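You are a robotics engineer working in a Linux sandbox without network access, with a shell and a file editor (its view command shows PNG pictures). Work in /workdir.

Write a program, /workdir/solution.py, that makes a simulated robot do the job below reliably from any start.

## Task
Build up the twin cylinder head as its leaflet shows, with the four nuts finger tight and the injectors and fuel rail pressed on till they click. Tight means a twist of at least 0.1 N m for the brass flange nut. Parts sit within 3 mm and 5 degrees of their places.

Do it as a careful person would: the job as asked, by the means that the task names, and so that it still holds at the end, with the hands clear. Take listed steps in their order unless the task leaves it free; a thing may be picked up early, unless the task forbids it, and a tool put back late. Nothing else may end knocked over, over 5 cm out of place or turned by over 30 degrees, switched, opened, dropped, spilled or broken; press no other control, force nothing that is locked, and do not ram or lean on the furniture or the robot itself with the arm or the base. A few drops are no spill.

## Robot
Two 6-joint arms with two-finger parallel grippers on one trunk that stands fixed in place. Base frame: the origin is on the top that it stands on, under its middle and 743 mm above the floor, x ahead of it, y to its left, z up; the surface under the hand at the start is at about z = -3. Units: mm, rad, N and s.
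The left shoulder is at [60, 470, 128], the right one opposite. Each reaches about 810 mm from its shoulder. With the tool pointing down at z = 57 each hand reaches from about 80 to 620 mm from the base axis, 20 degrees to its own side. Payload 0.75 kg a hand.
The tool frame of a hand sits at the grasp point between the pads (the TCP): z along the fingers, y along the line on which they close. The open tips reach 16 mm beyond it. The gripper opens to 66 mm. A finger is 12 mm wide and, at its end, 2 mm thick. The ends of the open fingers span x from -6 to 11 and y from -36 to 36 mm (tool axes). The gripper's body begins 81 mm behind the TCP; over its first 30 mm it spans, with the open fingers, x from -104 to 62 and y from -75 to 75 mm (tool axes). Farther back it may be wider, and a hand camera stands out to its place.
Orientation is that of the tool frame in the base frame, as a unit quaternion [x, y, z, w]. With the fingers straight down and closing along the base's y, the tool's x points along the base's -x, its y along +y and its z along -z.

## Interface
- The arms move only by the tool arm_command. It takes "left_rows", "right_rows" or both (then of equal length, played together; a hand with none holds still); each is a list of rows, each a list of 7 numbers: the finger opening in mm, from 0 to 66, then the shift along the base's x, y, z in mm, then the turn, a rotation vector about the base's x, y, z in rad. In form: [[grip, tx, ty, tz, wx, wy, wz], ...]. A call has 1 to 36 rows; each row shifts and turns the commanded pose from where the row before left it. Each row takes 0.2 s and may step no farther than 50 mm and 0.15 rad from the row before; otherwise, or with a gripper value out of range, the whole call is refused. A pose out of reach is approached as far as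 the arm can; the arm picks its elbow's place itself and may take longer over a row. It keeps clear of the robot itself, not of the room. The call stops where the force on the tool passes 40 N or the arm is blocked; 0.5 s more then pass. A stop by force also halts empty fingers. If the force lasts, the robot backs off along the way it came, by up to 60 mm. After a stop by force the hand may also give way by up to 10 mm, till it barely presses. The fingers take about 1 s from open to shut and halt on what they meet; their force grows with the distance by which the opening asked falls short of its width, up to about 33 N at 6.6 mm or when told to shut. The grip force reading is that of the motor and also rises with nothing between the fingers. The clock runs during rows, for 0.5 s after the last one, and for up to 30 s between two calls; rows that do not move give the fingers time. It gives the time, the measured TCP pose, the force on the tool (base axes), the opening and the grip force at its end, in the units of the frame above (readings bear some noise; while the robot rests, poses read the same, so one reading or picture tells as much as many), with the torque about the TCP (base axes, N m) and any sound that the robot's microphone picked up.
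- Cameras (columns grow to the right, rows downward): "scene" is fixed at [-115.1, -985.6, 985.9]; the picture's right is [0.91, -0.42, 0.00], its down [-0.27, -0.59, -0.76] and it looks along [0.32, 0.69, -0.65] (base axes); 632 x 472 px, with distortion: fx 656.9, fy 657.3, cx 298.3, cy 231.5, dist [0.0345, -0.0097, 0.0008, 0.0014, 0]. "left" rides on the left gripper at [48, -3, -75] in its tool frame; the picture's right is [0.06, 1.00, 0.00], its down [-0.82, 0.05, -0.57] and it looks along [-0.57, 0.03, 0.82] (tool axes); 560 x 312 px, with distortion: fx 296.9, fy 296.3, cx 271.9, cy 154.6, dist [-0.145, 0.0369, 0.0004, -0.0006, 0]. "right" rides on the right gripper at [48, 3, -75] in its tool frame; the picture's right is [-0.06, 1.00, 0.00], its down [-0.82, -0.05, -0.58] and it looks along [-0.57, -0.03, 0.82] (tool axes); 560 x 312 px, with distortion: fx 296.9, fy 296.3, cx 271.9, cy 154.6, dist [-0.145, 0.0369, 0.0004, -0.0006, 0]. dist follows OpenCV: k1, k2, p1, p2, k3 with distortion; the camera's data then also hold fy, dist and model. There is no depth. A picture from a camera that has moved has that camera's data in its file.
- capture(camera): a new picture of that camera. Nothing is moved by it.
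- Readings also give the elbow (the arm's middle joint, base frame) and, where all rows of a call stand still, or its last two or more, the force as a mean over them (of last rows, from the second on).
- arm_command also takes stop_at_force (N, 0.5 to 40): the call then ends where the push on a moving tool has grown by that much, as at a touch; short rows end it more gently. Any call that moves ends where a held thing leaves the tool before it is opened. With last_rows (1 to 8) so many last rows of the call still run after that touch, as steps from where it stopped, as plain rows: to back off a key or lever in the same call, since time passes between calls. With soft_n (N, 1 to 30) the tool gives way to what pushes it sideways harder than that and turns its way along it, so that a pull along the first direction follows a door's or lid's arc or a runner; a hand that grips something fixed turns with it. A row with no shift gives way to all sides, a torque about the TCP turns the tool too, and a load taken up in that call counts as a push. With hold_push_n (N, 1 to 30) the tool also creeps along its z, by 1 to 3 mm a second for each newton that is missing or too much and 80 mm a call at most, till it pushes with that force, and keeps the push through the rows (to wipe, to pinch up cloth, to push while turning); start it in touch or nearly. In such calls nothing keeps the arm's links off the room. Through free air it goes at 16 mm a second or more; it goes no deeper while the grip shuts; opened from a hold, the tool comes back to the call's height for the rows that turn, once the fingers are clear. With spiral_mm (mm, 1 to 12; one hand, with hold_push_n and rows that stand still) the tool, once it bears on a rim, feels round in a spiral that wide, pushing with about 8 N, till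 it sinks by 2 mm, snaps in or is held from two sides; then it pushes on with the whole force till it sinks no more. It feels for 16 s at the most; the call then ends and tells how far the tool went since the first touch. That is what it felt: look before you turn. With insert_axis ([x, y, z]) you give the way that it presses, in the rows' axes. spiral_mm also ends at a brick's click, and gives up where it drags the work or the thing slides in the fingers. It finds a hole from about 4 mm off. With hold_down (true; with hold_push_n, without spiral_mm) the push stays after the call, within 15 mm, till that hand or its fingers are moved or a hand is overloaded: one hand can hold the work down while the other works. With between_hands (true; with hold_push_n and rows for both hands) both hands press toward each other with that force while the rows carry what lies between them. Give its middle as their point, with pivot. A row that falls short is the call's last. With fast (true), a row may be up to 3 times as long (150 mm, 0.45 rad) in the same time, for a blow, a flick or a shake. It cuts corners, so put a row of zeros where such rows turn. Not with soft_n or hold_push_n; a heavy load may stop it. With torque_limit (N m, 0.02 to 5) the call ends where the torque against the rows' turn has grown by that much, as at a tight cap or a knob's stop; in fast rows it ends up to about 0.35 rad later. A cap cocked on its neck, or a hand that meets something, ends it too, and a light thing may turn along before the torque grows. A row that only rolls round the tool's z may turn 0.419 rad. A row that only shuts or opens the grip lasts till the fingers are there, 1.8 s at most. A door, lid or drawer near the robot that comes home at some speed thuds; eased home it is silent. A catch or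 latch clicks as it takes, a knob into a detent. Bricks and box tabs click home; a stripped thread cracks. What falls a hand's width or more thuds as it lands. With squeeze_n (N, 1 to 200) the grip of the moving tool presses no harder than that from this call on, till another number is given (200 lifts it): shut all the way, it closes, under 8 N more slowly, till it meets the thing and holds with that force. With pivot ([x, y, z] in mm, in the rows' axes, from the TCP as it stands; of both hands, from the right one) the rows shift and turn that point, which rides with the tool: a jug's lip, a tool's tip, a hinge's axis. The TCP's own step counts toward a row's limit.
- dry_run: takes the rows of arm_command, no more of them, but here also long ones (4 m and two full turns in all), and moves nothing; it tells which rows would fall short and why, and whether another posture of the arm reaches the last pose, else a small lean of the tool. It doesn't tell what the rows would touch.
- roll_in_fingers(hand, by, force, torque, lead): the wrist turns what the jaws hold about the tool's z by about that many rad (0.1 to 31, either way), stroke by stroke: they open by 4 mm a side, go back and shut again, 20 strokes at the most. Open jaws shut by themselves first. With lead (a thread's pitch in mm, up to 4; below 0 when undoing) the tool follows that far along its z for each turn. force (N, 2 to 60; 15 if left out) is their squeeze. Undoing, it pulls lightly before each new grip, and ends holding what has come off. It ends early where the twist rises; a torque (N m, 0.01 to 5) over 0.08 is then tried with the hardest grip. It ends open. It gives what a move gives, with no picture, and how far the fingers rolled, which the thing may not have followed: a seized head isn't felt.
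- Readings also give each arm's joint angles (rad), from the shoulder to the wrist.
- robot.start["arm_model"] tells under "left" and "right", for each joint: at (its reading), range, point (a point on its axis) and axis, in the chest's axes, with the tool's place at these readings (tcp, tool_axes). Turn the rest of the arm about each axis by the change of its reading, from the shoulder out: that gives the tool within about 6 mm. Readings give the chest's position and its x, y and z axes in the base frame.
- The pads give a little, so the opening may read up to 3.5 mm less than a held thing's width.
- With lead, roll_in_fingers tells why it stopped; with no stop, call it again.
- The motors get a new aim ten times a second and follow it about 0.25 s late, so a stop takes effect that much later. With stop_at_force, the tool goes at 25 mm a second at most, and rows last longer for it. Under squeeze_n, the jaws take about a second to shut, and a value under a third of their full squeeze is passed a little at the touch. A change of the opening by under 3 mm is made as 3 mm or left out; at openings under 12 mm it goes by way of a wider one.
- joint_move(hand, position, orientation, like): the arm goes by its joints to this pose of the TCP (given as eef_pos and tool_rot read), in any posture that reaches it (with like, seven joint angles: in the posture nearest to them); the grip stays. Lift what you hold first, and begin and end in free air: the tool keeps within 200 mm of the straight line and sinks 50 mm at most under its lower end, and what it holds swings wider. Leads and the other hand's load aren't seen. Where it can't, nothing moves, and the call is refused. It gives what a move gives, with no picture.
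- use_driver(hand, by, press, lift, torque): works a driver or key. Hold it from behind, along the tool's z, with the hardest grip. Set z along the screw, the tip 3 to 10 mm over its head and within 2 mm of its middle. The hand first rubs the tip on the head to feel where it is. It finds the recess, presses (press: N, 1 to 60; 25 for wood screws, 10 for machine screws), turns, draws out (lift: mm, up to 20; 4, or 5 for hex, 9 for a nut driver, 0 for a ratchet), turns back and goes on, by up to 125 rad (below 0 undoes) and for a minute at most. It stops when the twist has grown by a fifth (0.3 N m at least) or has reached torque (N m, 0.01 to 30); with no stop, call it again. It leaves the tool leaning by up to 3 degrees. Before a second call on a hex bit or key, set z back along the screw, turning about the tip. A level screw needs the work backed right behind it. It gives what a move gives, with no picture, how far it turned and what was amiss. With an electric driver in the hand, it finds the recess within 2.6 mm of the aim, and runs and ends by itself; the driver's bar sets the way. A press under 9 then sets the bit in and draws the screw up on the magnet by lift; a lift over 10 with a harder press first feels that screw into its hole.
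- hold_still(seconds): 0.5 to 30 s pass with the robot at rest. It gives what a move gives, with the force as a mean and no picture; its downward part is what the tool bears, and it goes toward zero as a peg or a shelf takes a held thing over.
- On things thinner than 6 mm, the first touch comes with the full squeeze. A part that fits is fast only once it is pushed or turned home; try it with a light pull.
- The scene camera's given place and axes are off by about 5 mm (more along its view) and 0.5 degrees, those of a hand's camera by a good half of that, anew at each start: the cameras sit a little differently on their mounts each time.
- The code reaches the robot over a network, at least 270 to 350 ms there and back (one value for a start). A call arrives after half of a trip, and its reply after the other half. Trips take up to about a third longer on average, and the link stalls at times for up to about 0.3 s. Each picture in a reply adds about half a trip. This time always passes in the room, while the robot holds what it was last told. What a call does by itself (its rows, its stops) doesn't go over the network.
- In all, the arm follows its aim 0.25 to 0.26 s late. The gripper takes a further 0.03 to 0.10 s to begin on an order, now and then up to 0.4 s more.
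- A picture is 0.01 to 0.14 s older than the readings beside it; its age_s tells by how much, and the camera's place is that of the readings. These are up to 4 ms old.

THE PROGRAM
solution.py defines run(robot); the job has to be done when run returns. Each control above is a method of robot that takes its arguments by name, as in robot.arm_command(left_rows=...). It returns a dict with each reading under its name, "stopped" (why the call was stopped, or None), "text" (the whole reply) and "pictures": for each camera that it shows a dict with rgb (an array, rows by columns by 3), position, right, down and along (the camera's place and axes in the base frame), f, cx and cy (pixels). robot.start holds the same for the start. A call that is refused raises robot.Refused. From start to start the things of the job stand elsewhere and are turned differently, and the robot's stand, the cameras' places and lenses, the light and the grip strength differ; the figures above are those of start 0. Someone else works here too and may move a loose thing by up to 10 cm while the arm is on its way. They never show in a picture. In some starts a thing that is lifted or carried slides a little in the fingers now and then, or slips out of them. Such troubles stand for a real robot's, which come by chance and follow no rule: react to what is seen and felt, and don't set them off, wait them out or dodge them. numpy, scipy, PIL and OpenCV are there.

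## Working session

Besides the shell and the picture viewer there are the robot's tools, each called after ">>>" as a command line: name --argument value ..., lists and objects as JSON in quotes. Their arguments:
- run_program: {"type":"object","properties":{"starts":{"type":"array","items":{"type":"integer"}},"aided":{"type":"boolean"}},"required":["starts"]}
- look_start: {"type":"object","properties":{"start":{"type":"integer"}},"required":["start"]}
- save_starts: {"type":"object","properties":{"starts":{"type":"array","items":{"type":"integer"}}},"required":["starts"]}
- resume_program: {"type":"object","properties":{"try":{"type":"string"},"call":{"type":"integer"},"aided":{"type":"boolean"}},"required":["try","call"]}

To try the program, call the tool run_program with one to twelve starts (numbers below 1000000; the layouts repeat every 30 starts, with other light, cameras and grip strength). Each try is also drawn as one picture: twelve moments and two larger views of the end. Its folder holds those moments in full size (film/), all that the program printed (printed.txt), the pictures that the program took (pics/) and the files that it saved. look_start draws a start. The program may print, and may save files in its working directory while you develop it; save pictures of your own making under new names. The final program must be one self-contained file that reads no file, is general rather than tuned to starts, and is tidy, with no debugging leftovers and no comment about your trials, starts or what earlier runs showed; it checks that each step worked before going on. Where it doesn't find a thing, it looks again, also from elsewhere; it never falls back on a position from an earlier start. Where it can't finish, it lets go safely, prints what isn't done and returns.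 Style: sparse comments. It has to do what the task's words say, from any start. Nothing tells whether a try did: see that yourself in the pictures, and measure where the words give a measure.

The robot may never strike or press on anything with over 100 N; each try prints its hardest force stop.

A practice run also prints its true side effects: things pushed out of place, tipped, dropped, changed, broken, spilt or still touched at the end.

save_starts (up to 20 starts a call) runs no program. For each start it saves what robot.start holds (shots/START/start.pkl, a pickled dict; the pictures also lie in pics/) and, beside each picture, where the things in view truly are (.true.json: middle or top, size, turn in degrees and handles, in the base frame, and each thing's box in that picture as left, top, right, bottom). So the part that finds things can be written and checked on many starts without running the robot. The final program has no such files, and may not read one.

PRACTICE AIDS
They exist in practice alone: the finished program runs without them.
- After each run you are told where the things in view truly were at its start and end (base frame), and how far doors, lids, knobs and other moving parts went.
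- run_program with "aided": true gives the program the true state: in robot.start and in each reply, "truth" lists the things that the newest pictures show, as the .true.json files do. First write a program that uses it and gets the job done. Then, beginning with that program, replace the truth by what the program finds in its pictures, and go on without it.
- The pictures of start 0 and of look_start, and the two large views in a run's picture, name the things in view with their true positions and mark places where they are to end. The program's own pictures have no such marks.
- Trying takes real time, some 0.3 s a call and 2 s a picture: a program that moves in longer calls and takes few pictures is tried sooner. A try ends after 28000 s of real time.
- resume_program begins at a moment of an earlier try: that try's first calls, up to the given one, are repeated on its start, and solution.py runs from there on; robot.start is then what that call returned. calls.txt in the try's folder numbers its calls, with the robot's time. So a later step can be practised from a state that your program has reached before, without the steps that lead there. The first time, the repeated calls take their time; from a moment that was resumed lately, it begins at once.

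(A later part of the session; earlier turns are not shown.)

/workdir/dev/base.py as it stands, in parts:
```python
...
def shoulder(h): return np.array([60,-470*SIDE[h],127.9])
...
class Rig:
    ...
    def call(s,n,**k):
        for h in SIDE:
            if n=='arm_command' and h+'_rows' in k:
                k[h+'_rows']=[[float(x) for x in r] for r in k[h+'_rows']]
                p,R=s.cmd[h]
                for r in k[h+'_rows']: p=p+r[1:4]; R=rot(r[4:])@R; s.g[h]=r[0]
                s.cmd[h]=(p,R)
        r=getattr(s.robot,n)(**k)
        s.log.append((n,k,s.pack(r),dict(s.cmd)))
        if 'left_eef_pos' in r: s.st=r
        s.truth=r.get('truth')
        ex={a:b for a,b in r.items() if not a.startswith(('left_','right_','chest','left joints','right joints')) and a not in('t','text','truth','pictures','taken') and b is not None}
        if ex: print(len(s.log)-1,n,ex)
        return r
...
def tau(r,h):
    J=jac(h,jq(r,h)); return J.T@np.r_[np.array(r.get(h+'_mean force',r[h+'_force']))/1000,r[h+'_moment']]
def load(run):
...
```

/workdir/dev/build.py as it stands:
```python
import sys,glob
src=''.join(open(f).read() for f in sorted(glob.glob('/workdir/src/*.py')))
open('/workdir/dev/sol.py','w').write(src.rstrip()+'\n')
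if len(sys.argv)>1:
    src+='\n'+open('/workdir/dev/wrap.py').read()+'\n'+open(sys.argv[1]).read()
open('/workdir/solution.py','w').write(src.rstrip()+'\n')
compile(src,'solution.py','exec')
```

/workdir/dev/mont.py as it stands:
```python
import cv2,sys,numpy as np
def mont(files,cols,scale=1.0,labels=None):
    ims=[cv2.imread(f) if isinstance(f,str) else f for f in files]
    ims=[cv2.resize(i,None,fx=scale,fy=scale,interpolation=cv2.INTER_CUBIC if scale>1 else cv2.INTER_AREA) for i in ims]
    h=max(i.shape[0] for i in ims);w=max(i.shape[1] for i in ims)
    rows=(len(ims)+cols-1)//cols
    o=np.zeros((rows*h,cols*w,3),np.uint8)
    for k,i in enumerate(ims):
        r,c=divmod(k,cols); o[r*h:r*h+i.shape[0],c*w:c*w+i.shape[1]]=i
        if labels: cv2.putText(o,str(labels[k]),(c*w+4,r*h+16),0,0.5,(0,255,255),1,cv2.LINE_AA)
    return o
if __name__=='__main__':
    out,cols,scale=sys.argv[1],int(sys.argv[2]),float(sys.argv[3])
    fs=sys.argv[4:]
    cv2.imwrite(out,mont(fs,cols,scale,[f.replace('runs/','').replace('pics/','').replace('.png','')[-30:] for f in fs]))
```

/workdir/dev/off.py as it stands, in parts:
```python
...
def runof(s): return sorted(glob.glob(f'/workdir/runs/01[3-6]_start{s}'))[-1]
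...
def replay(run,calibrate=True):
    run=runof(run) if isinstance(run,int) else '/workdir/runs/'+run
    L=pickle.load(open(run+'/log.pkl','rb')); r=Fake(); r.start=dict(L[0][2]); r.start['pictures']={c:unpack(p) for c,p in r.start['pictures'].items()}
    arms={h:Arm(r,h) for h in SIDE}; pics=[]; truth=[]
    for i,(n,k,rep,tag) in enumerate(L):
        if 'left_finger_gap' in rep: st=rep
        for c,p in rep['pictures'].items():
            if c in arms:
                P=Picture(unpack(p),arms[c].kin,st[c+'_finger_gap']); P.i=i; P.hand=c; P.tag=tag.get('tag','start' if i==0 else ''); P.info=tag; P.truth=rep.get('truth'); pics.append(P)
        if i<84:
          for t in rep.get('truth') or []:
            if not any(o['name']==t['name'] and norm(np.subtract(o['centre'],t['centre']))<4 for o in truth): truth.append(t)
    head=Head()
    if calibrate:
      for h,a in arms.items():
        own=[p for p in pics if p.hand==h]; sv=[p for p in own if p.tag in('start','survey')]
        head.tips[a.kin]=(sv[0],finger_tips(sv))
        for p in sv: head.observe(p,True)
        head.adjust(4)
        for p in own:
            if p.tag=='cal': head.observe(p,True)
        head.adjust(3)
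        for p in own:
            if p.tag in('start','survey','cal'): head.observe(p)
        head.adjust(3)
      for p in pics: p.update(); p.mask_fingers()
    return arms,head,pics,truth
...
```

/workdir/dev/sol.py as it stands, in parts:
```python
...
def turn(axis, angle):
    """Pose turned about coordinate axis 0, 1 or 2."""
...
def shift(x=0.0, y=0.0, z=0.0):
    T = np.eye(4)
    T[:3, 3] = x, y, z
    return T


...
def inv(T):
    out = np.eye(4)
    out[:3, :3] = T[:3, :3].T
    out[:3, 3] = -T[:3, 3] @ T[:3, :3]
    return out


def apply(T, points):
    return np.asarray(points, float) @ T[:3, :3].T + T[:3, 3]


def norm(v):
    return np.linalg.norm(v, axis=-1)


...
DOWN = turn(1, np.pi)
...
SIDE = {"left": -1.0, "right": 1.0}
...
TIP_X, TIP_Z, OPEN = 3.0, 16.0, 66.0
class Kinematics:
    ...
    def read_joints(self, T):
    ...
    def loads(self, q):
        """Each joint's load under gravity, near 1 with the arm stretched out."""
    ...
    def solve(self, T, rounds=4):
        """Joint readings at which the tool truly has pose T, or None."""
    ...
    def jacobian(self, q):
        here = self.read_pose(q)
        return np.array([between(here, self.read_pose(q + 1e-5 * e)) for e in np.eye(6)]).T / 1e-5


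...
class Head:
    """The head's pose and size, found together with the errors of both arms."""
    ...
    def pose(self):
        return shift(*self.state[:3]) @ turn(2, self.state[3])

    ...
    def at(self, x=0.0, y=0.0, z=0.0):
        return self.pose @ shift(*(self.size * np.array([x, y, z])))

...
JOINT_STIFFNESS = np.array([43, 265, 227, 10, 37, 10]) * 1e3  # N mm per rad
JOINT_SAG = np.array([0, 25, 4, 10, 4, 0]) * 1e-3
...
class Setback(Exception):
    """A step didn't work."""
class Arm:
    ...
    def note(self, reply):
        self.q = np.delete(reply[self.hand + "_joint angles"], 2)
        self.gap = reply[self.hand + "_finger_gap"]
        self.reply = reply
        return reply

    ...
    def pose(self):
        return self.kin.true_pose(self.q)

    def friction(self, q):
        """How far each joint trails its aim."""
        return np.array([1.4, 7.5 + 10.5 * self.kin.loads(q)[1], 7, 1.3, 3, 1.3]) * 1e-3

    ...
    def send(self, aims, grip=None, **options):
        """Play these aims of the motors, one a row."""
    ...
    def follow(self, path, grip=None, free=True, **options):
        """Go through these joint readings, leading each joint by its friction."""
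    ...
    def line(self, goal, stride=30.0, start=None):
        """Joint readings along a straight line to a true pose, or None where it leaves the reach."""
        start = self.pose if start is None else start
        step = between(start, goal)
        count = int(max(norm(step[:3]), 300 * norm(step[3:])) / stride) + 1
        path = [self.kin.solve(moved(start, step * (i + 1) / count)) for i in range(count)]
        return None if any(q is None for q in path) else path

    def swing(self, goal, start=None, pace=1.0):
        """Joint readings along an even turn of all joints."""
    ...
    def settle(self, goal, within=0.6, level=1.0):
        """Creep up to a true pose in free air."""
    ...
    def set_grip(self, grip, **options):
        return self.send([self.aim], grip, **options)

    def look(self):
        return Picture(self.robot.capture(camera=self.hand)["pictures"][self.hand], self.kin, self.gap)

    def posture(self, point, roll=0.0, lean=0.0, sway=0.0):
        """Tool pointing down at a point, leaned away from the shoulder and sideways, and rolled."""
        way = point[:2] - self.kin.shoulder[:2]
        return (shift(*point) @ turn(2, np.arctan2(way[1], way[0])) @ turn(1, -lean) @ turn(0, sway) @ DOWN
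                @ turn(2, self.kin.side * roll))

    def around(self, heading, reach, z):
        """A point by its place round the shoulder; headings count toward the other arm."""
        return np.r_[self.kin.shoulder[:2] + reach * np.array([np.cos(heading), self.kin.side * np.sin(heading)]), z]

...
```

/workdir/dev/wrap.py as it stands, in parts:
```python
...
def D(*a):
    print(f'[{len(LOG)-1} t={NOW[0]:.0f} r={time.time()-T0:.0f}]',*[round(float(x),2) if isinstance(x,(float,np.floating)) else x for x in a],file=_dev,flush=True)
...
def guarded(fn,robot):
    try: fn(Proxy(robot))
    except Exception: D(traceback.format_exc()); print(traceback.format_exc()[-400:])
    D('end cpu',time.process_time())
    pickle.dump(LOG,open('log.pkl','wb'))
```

View /workdir/v/a.jpg

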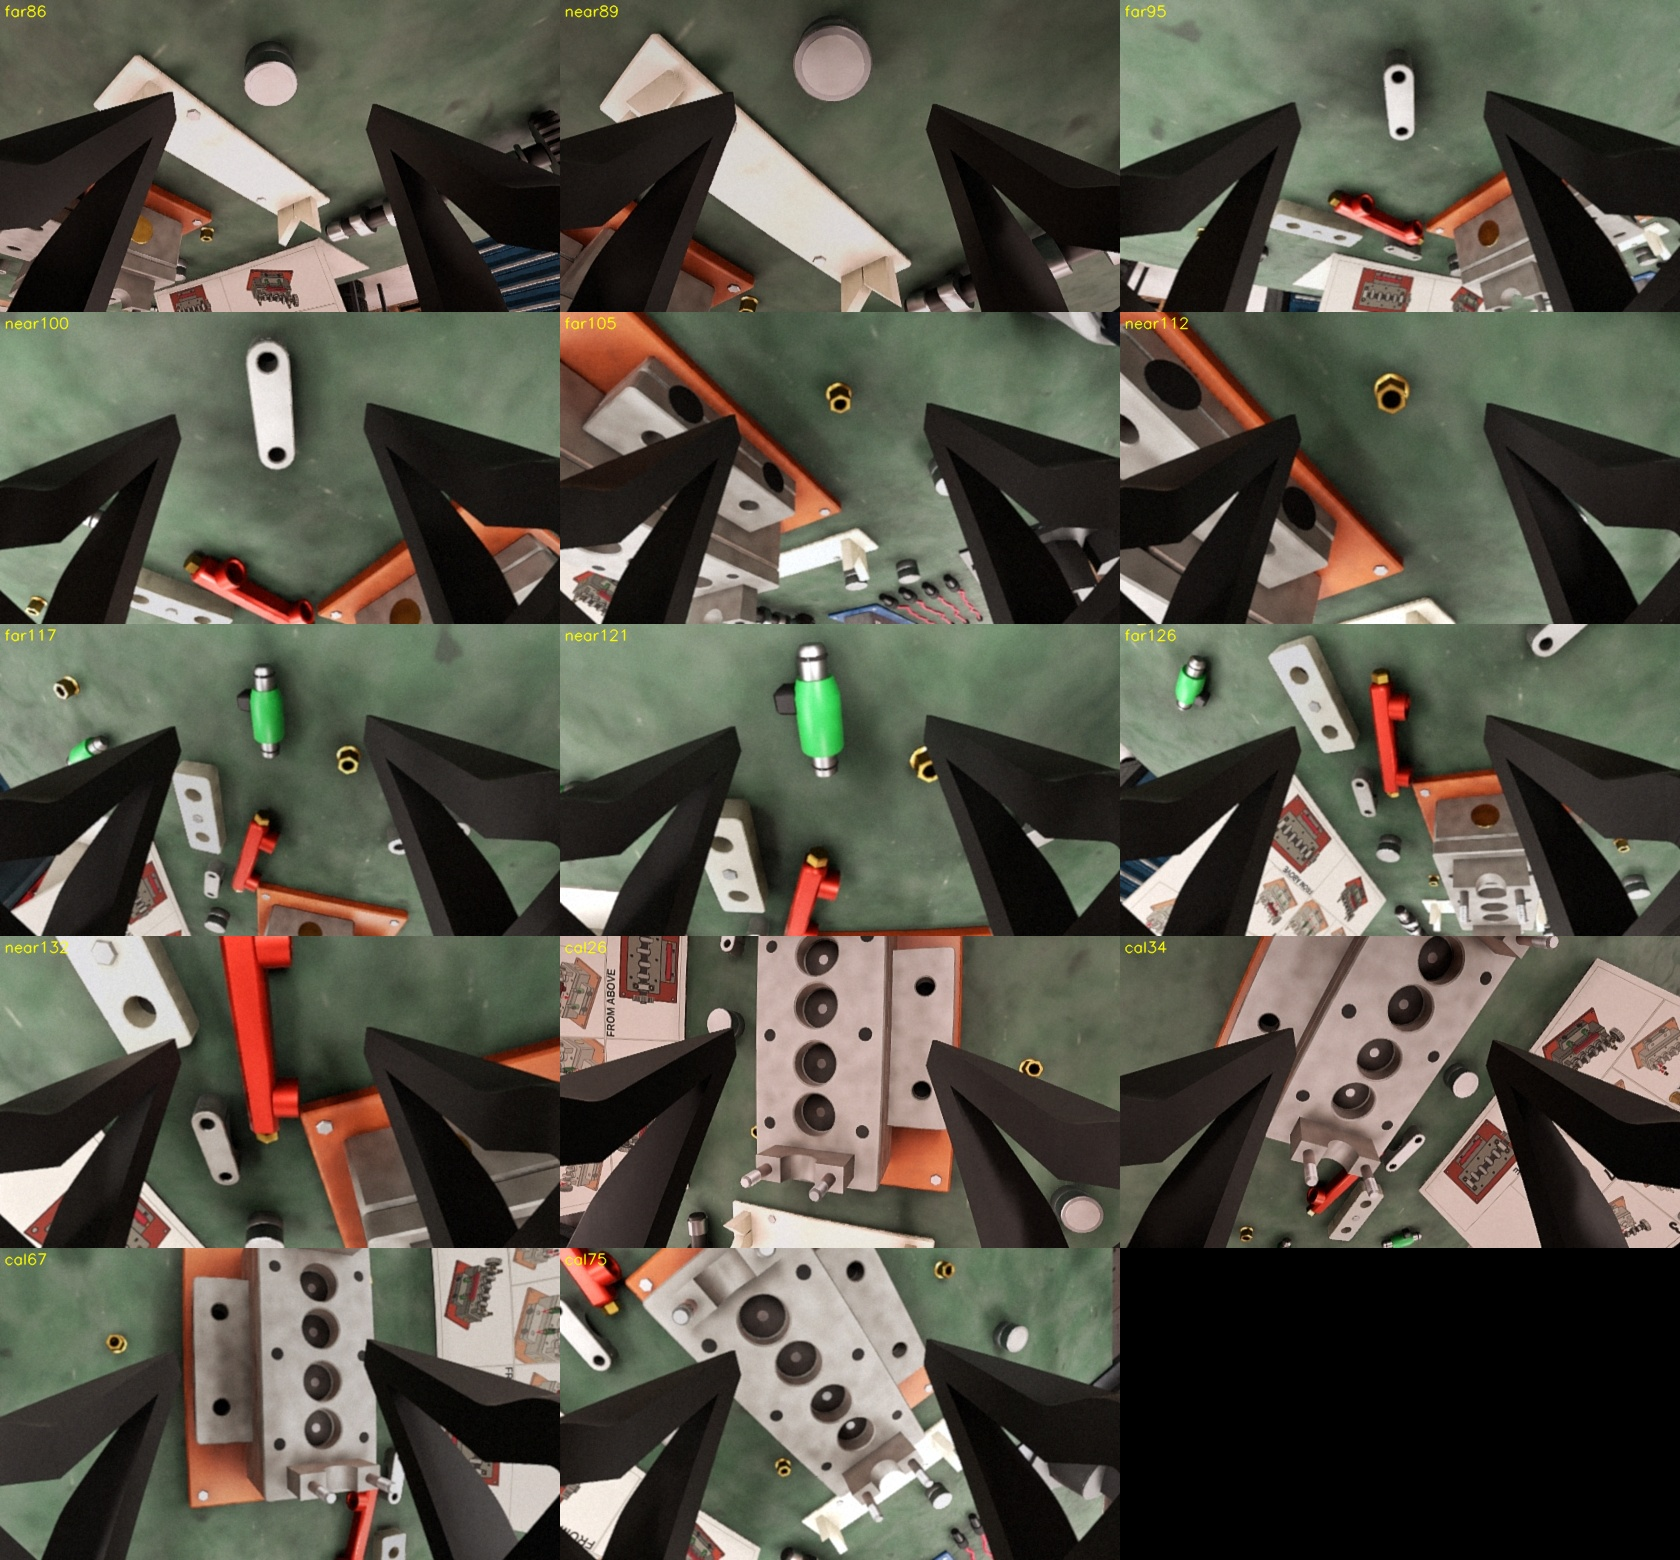

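```bash
cd /workdir && cat > /tmp/a.py <<'E'
import sys; sys.path.insert(0,'dev')
from off import *
idx={}
for s in range(30):
    L=pickle.load(open(runof(s)+'/log.pkl','rb')); idx[s]=np.r_[L[0][2]['pictures']['left']['f'],L[0][2]['pictures']['left']['cx'],L[0][2]['left_eef_pos']]
pickle.dump(idx,open('cache/index.pkl','wb'))
E
python3 /tmp/a.py
cat > dev/xp.py <<'E'
def load(robot):
    global arms,head,TR,K,START,R
    R=robot
    s=robot.start; key=np.r_[s['pictures']['left']['f'],s['pictures']['left']['cx'],s['left_eef_pos']]
    idx=pickle.load(open('/workdir/cache/index.pkl','rb')); START=min(idx,key=lambda k:norm(idx[k]-key))
    c=pickle.load(open(f'/workdir/cache/{START}.pkl','rb'))
    arms=[Arm(robot,h) for h in SIDE]; head=Head(); head.state=c['state']; TR=c['truth']; K=head.size
    for a in arms: a.kin.error=c['err'][a.hand]
    D('start',START,head.state); return arms
def go(a,T,**k):
    q=a.kin.solve(T)
    if q is None: D('unreach',a.kin.read_joints(T)); raise Setback('unreach')
    return a.follow(a.swing(q),**k)
def ln(a,T,stride=30,**k):
    p=a.line(T,stride)
    if p is None: D('unreach line',a.kin.read_joints(T)); raise Setback('unreach')
    return a.follow(p+p[-1:],**k)
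def park(a,roll=0): go(a,a.posture(a.around(0.2,280,330),roll,.2))
def high(a,T):
    q=a.kin.read_joints(T); r=norm(T[:2,3]-a.kin.shoulder[:2]); w=T[:2,3]-a.kin.shoulder[:2]
    return a.posture(a.around(a.kin.side*np.arctan2(w[1],w[0]),min(r,470),240),np.clip(q[5],-2.8,2.8),.15)
def transit(a,T,grip=None):
    go(a,high(a,a.pose)); go(a,high(a,T),grip=grip); go(a,T)
def best(a,Ts):
    Ts=[T for T in Ts if a.kin.solve(T) is not None and a.kin.solve(shift(z=40)@T) is not None]
    return min(Ts,key=lambda T:abs(a.kin.solve(T)[5]))
def things(name,a):
    return sorted([t for t in TR if name in t['name']],key=lambda t:norm(np.array(t['centre'][:2])-a.kin.shoulder[:2]))
def S(a,label,name=None):
    r=a.reply; h=a.hand; P=a.pose; s=''
    if name and R.truth:
        c=[t for t in R.truth if name in t['name']]
        if c:
            t=min(c,key=lambda t:norm(t['centre']-P[:3,3])); s=f"| {name} head {apply(inv(head.pose),t['centre']).round(1)} tool {apply(inv(P),t['centre']).round(1)} yaw {t['yaw']} tilt {t['tilt']}"
    D(label,'tcp',apply(inv(head.pose),P[:3,3]).round(1),'F',r.get(h+'_mean force') or r[h+'_force'],'M',r[h+'_moment'],'gap',a.gap,r[h+'_grasp_force'],s)
def now(a,t):
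    c=[x for x in R.truth if x['name']==t['name']]
    return min(c,key=lambda x:norm(np.subtract(x['centre'],t['centre'])))
def pick(a,T,width,name,back=50,**k):
    transit(a,T@shift(z=-back),grip=min(66,width+20)); a.settle(T@shift(z=-back)); a.look()
    ln(a,T@shift(z=-3),15); a.settle(T); S(a,'at',name)
    a.set_grip(0,**k); a.look(); S(a,'shut',name)
    ln(a,shift(z=50)@T,15); a.look(); S(a,'lifted',name)
def press(a,F,n=3,**k):
    q0=a.q.copy(); dq=a.kin.jacobian(q0).T@np.r_[F,0,0,0]/JOINT_STIFFNESS
    goal=q0+dq+np.clip(dq/.002,-1,1)*a.friction(q0)
    return a.send([a.aim+(goal-a.aim)*(i+1)/n for i in range(n)]+[goal]*2,**k)
E
cat > dev/e3.py <<'E'
exec(open('/workdir/dev/xp.py').read())
def main(robot):
    L,Rr=load(robot); park(Rr); a=L
    for i,t in enumerate(things('tappet',a)[:3]):
        T=best(a,[shift(*t['centre'][:2],t['foot_top_z'][1]+6)@turn(2,k*np.pi/4)@DOWN@shift(-TIP_X) for k in range(8)])
        pick(a,T,33,'tappet')
        y=[-21,21,58.7][i]
        G=best(a,[head.at(0,y,26.1)@shift(z=6)@turn(2,np.pi/2+k*np.pi)@DOWN@shift(-TIP_X) for k in range(2)])
        transit(a,shift(z=40)@G); a.look(); S(a,'above','tappet')
        ln(a,shift(z=5)@G,15); a.settle(shift(z=4)@G); a.look(); S(a,'hover','tappet')
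        if i<2:
            for z in (0,-3,-6,-10,-14,-18):
                a.follow([a.kin.solve(shift(z=z)@G)],free=False); S(a,f'z{z}','tappet')
        else:
            r=a.send([a.aim]*5,hold_push_n=6,spiral_mm=4); D(r['text']); S(a,'spiral','tappet')
            a.send([a.aim]); S(a,'zero','tappet')
        a.look(); a.set_grip(42); S(a,'open','tappet'); ln(a,shift(z=45)@G,15); a.look(); S(a,'away','tappet')
    t=things('camshaft',a)[0]; D(t)
    C=shift(*t['centre'])@turn(2,np.radians(t['yaw']))
    opts=[shift(x*K,0,10)@turn(2,k*np.pi)@DOWN@shift(-TIP_X) for k in range(2) for x in (-28,)]
    P=head.at(0,0,28.7)@turn(2,-np.pi/2)@shift(-12*K)
    opts=[g for g in opts if a.kin.solve(C@g) is not None and a.kin.solve(P@g) is not None]
    g=min(opts,key=lambda g:abs(a.kin.solve(C@g)[5]-a.kin.solve(P@g)[5]))
    pick(a,C@g,25,'camshaft')
    G=P@g
    transit(a,shift(z=70)@G); a.look(); S(a,'above','camshaft')
    ln(a,shift(z=45)@G,15); a.settle(shift(z=42)@G); a.look(); S(a,'hover','camshaft')
    for z in (30,20,10,5,0,-3):
        a.follow([a.kin.solve(shift(z=z)@G)]*2,free=False); S(a,f'z{z}','camshaft')
    a.look(); a.set_grip(34); S(a,'open','camshaft'); ln(a,shift(z=65)@G,15); a.look(); S(a,'away','camshaft')
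    go(a,high(a,a.pose)); park(a); a=Rr
    t=things('cap',a)[0]
    T=best(a,[shift(*t['centre'][:2],t['foot_top_z'][1]+2)@turn(2,np.radians(t['yaw']+90)+k*np.pi)@DOWN@shift(-TIP_X) for k in range(2)])
    pick(a,T,19,'cap')
    G=best(a,[head.at(0,-94,28.7+19.1)@shift(z=2)@turn(2,k*np.pi)@DOWN@shift(-TIP_X) for k in range(2)])
    transit(a,shift(z=60)@G); a.look(); S(a,'above','cap')
    ln(a,shift(z=32)@G,15); a.settle(shift(z=30)@G); a.look(); S(a,'hover','cap')
    for z in (26,23,20,15,10,5,0,-3):
        a.follow([a.kin.solve(shift(z=z)@G)]*2,free=False); S(a,f'z{z}','cap')
        if a.pose[2,3]-G[2,3]-z>4.5:
            r=a.send([a.aim]*5,hold_push_n=6,spiral_mm=4); D(r['text'][:400]); S(a,'spiral','cap'); break
    a.look(); a.set_grip(30); S(a,'open','cap'); ln(a,shift(z=65)@G,15); a.look(); S(a,'away','cap')
    for i,t in enumerate(things('nut',a)[:2]):
        T=best(a,[shift(*t['centre'][:2],t['foot_top_z'][0]+20.5)@turn(2,np.radians(t['yaw'])+k*np.pi/3)@DOWN@shift(-0) for k in range(6)])
        pick(a,T,13,'nut')
        G=best(a,[head.at([-22.7,22.7][i],-94,53.8)@shift(z=20.5)@turn(2,k*np.pi/3)@DOWN@shift(-0) for k in range(6)])
        transit(a,shift(z=40)@G); a.look(); S(a,'above','nut')
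        ln(a,shift(z=6)@G,15); a.settle(shift(z=4)@G); a.look(); S(a,'hover','nut')
        for z in (1,-2,-5):
            a.follow([a.kin.solve(shift(z=z)@G)]*2,free=False); S(a,f'z{z}','nut')
        a.look()
        for k in range(3):
            r=a.note(robot.roll_in_fingers(hand=a.hand,by=[3,25,25][k],lead=1.25,torque=.2)); D(r['text'][:500]); a.look(); S(a,'rolled','nut'); D(a.q)
        a.aim=a.q+JOINT_SAG*a.kin.loads(a.q)
        a.send([a.aim]); S(a,'zero','nut')
        ln(a,shift(z=45)@a.pose,15); a.look(); S(a,'away','nut')
def run(robot): guarded(main,robot)
E
python3 dev/build.py dev/e3.py
```

```text
(no output)
```

>>> run_program --starts '[12,19]' --aided true

```text
start 12: the program ran to its end; ended at 19 s after 12 calls; force stops 0; side effects: ch tappet1 is still touched; picture: runs/017_start12/film.png
truly, at the start (base frame, mm): shimmed tappet middle [319.0, 312.0, 8.0], turned -44.0 degrees; shimmed tappet middle [246.0, 346.0, 8.0], turned 11.0 degrees; shimmed tappet middle [476.0, -27.0, 8.0], turned 12.0 degrees; shimmed tappet middle [131.0, 144.0, 8.0], turned -149.0 degrees; camshaft middle [534.0, 342.0, 18.0], turned -87.0 degrees; cam bearing cap middle [258.0, -281.0, 4.0], turned 126.0 degrees; cam bearing cap middle [465.0, -139.0, 4.0], turned 168.0 degrees; brass flange nut middle [442.0, 93.0, 1.0], turned -28.0 degrees; brass flange nut middle [569.0, -381.0, 1.0], turned -136.0 degrees; brass flange nut middle [173.0, 23.0, 1.0], turned 61.0 degrees; brass flange nut middle [331.0, -339.0, 1.0], turned 148.0 degrees; port injector middle [571.0, -312.0, 4.0], turned 120.0 degrees; port injector middle [394.0, -371.0, 4.0], turned 3.0 degrees; fuel rail middle [409.0, -202.0, 5.0], turned 75.0 degrees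; cylinder head leaflet middle [638.0, -17.0, 117.0], turned -93.0 degrees; long lead boot middle [293.0, 478.0, 4.0], turned -2.0 degrees
truly, at the end (base frame, mm): shimmed tappet middle [319.0, 312.0, 8.0], turned -44.0 degrees; shimmed tappet middle [247.0, 347.0, 57.0], turned 11.0 degrees; shimmed tappet middle [476.0, -27.0, 8.0], turned 12.0 degrees; shimmed tappet middle [131.0, 144.0, 8.0], turned -149.0 degrees; camshaft middle [534.0, 342.0, 18.0], turned -87.0 degrees; cam bearing cap middle [258.0, -281.0, 4.0], turned 126.0 degrees; cam bearing cap middle [465.0, -139.0, 4.0], turned 168.0 degrees; brass flange nut middle [442.0, 93.0, 1.0], turned -28.0 degrees; brass flange nut middle [569.0, -381.0, 1.0], turned -136.0 degrees; brass flange nut middle [173.0, 23.0, 1.0], turned 61.0 degrees; brass flange nut middle [331.0, -339.0, 1.0], turned 148.0 degrees; port injector middle [571.0, -312.0, 4.0], turned 120.0 degrees; port injector middle [394.0, -371.0, 4.0], turned 3.0 degrees; fuel rail middle [409.0, -202.0, 5.0], turned 75.0 degrees; long lead boot middle [293.0, 478.0, 4.0], turned -2.0 degrees; long lead boot middle [251.0, 487.0, 4.0], turned -2.0 degrees
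Traceback (most recent call last):
  File "solution.py", line 601, in guarded
    try: fn(Proxy(robot))
         ~~^^^^^^^^^^^^^^
  File "solution.py", line 613, in main
    G=best(a,[head.at(0,y,26.1)@shift(z=6)@turn(2,np.pi/2+k*np.pi)@DOWN@shift(-TIP_X) for k in range(2)])
  File "<string>", line 26, in best
ValueError: min() iterable argument is empty

start 19: the program ran to its end; ended at 569 s after 227 calls; force stops 0; side effects: none; picture: runs/017_start19/film.png
truly, at the start (base frame, mm): shimmed tappet middle [192.0, 263.0, 5.0], turned -131.0 degrees; shimmed tappet middle [103.0, 196.0, 5.0], turned 80.0 degrees; shimmed tappet middle [279.0, 417.0, 5.0], turned 126.0 degrees; shimmed tappet middle [298.0, 335.0, 5.0], turned -111.0 degrees; camshaft middle [402.0, 348.0, 18.0], turned 88.0 degrees; cam bearing cap middle [503.0, -178.0, 2.0], turned 32.0 degrees; cam bearing cap middle [164.0, -253.0, 2.0], turned 108.0 degrees; brass flange nut middle [233.0, -220.0, -1.0], turned -29.0 degrees; brass flange nut middle [189.0, -316.0, -1.0], turned 86.0 degrees; brass flange nut middle [222.0, -456.0, -1.0], turned -68.0 degrees; brass flange nut middle [360.0, -372.0, -1.0], turned 29.0 degrees; port injector middle [182.0, -379.0, 2.0], turned -135.0 degrees; port injector middle [381.0, -130.0, 3.0], turned 73.0 degrees; fuel rail middle [479.0, -353.0, 3.0], turned -42.0 degrees; cylinder head leaflet middle [626.0, 83.0, 119.0], turned -88.0 degrees
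truly, at the end (base frame, mm): shimmed tappet middle [322.0, 35.0, 68.0], turned -178.0 degrees; shimmed tappet middle [103.0, 196.0, 5.0], turned 80.0 degrees; shimmed tappet middle [320.0, -6.0, 68.0], turned 31.0 degrees; shimmed tappet middle [324.0, 72.0, 68.0], turned -153.0 degrees; camshaft middle [321.0, 17.0, 102.0], turned -93.0 degrees; cam bearing cap middle [503.0, -178.0, 2.0], turned 32.0 degrees; cam bearing cap middle [169.0, -236.0, 2.0], turned 62.0 degrees; brass flange nut middle [233.0, -220.0, -1.0], turned -29.0 degrees; brass flange nut middle [339.0, -78.0, 130.0], turned -177.0 degrees; brass flange nut middle [295.0, -76.0, 126.0], turned -157.0 degrees; brass flange nut middle [360.0, -372.0, -1.0], turned 29.0 degrees; port injector middle [182.0, -379.0, 2.0], turned -135.0 degrees; port injector middle [381.0, -130.0, 3.0], turned 73.0 degrees; fuel rail middle [479.0, -353.0, 3.0], turned -42.0 degrees; long lead boot middle [322.0, 502.0, 3.0], turned -3.0 degrees; long lead boot middle [279.0, 496.0, 3.0], turned -3.0 degrees
```

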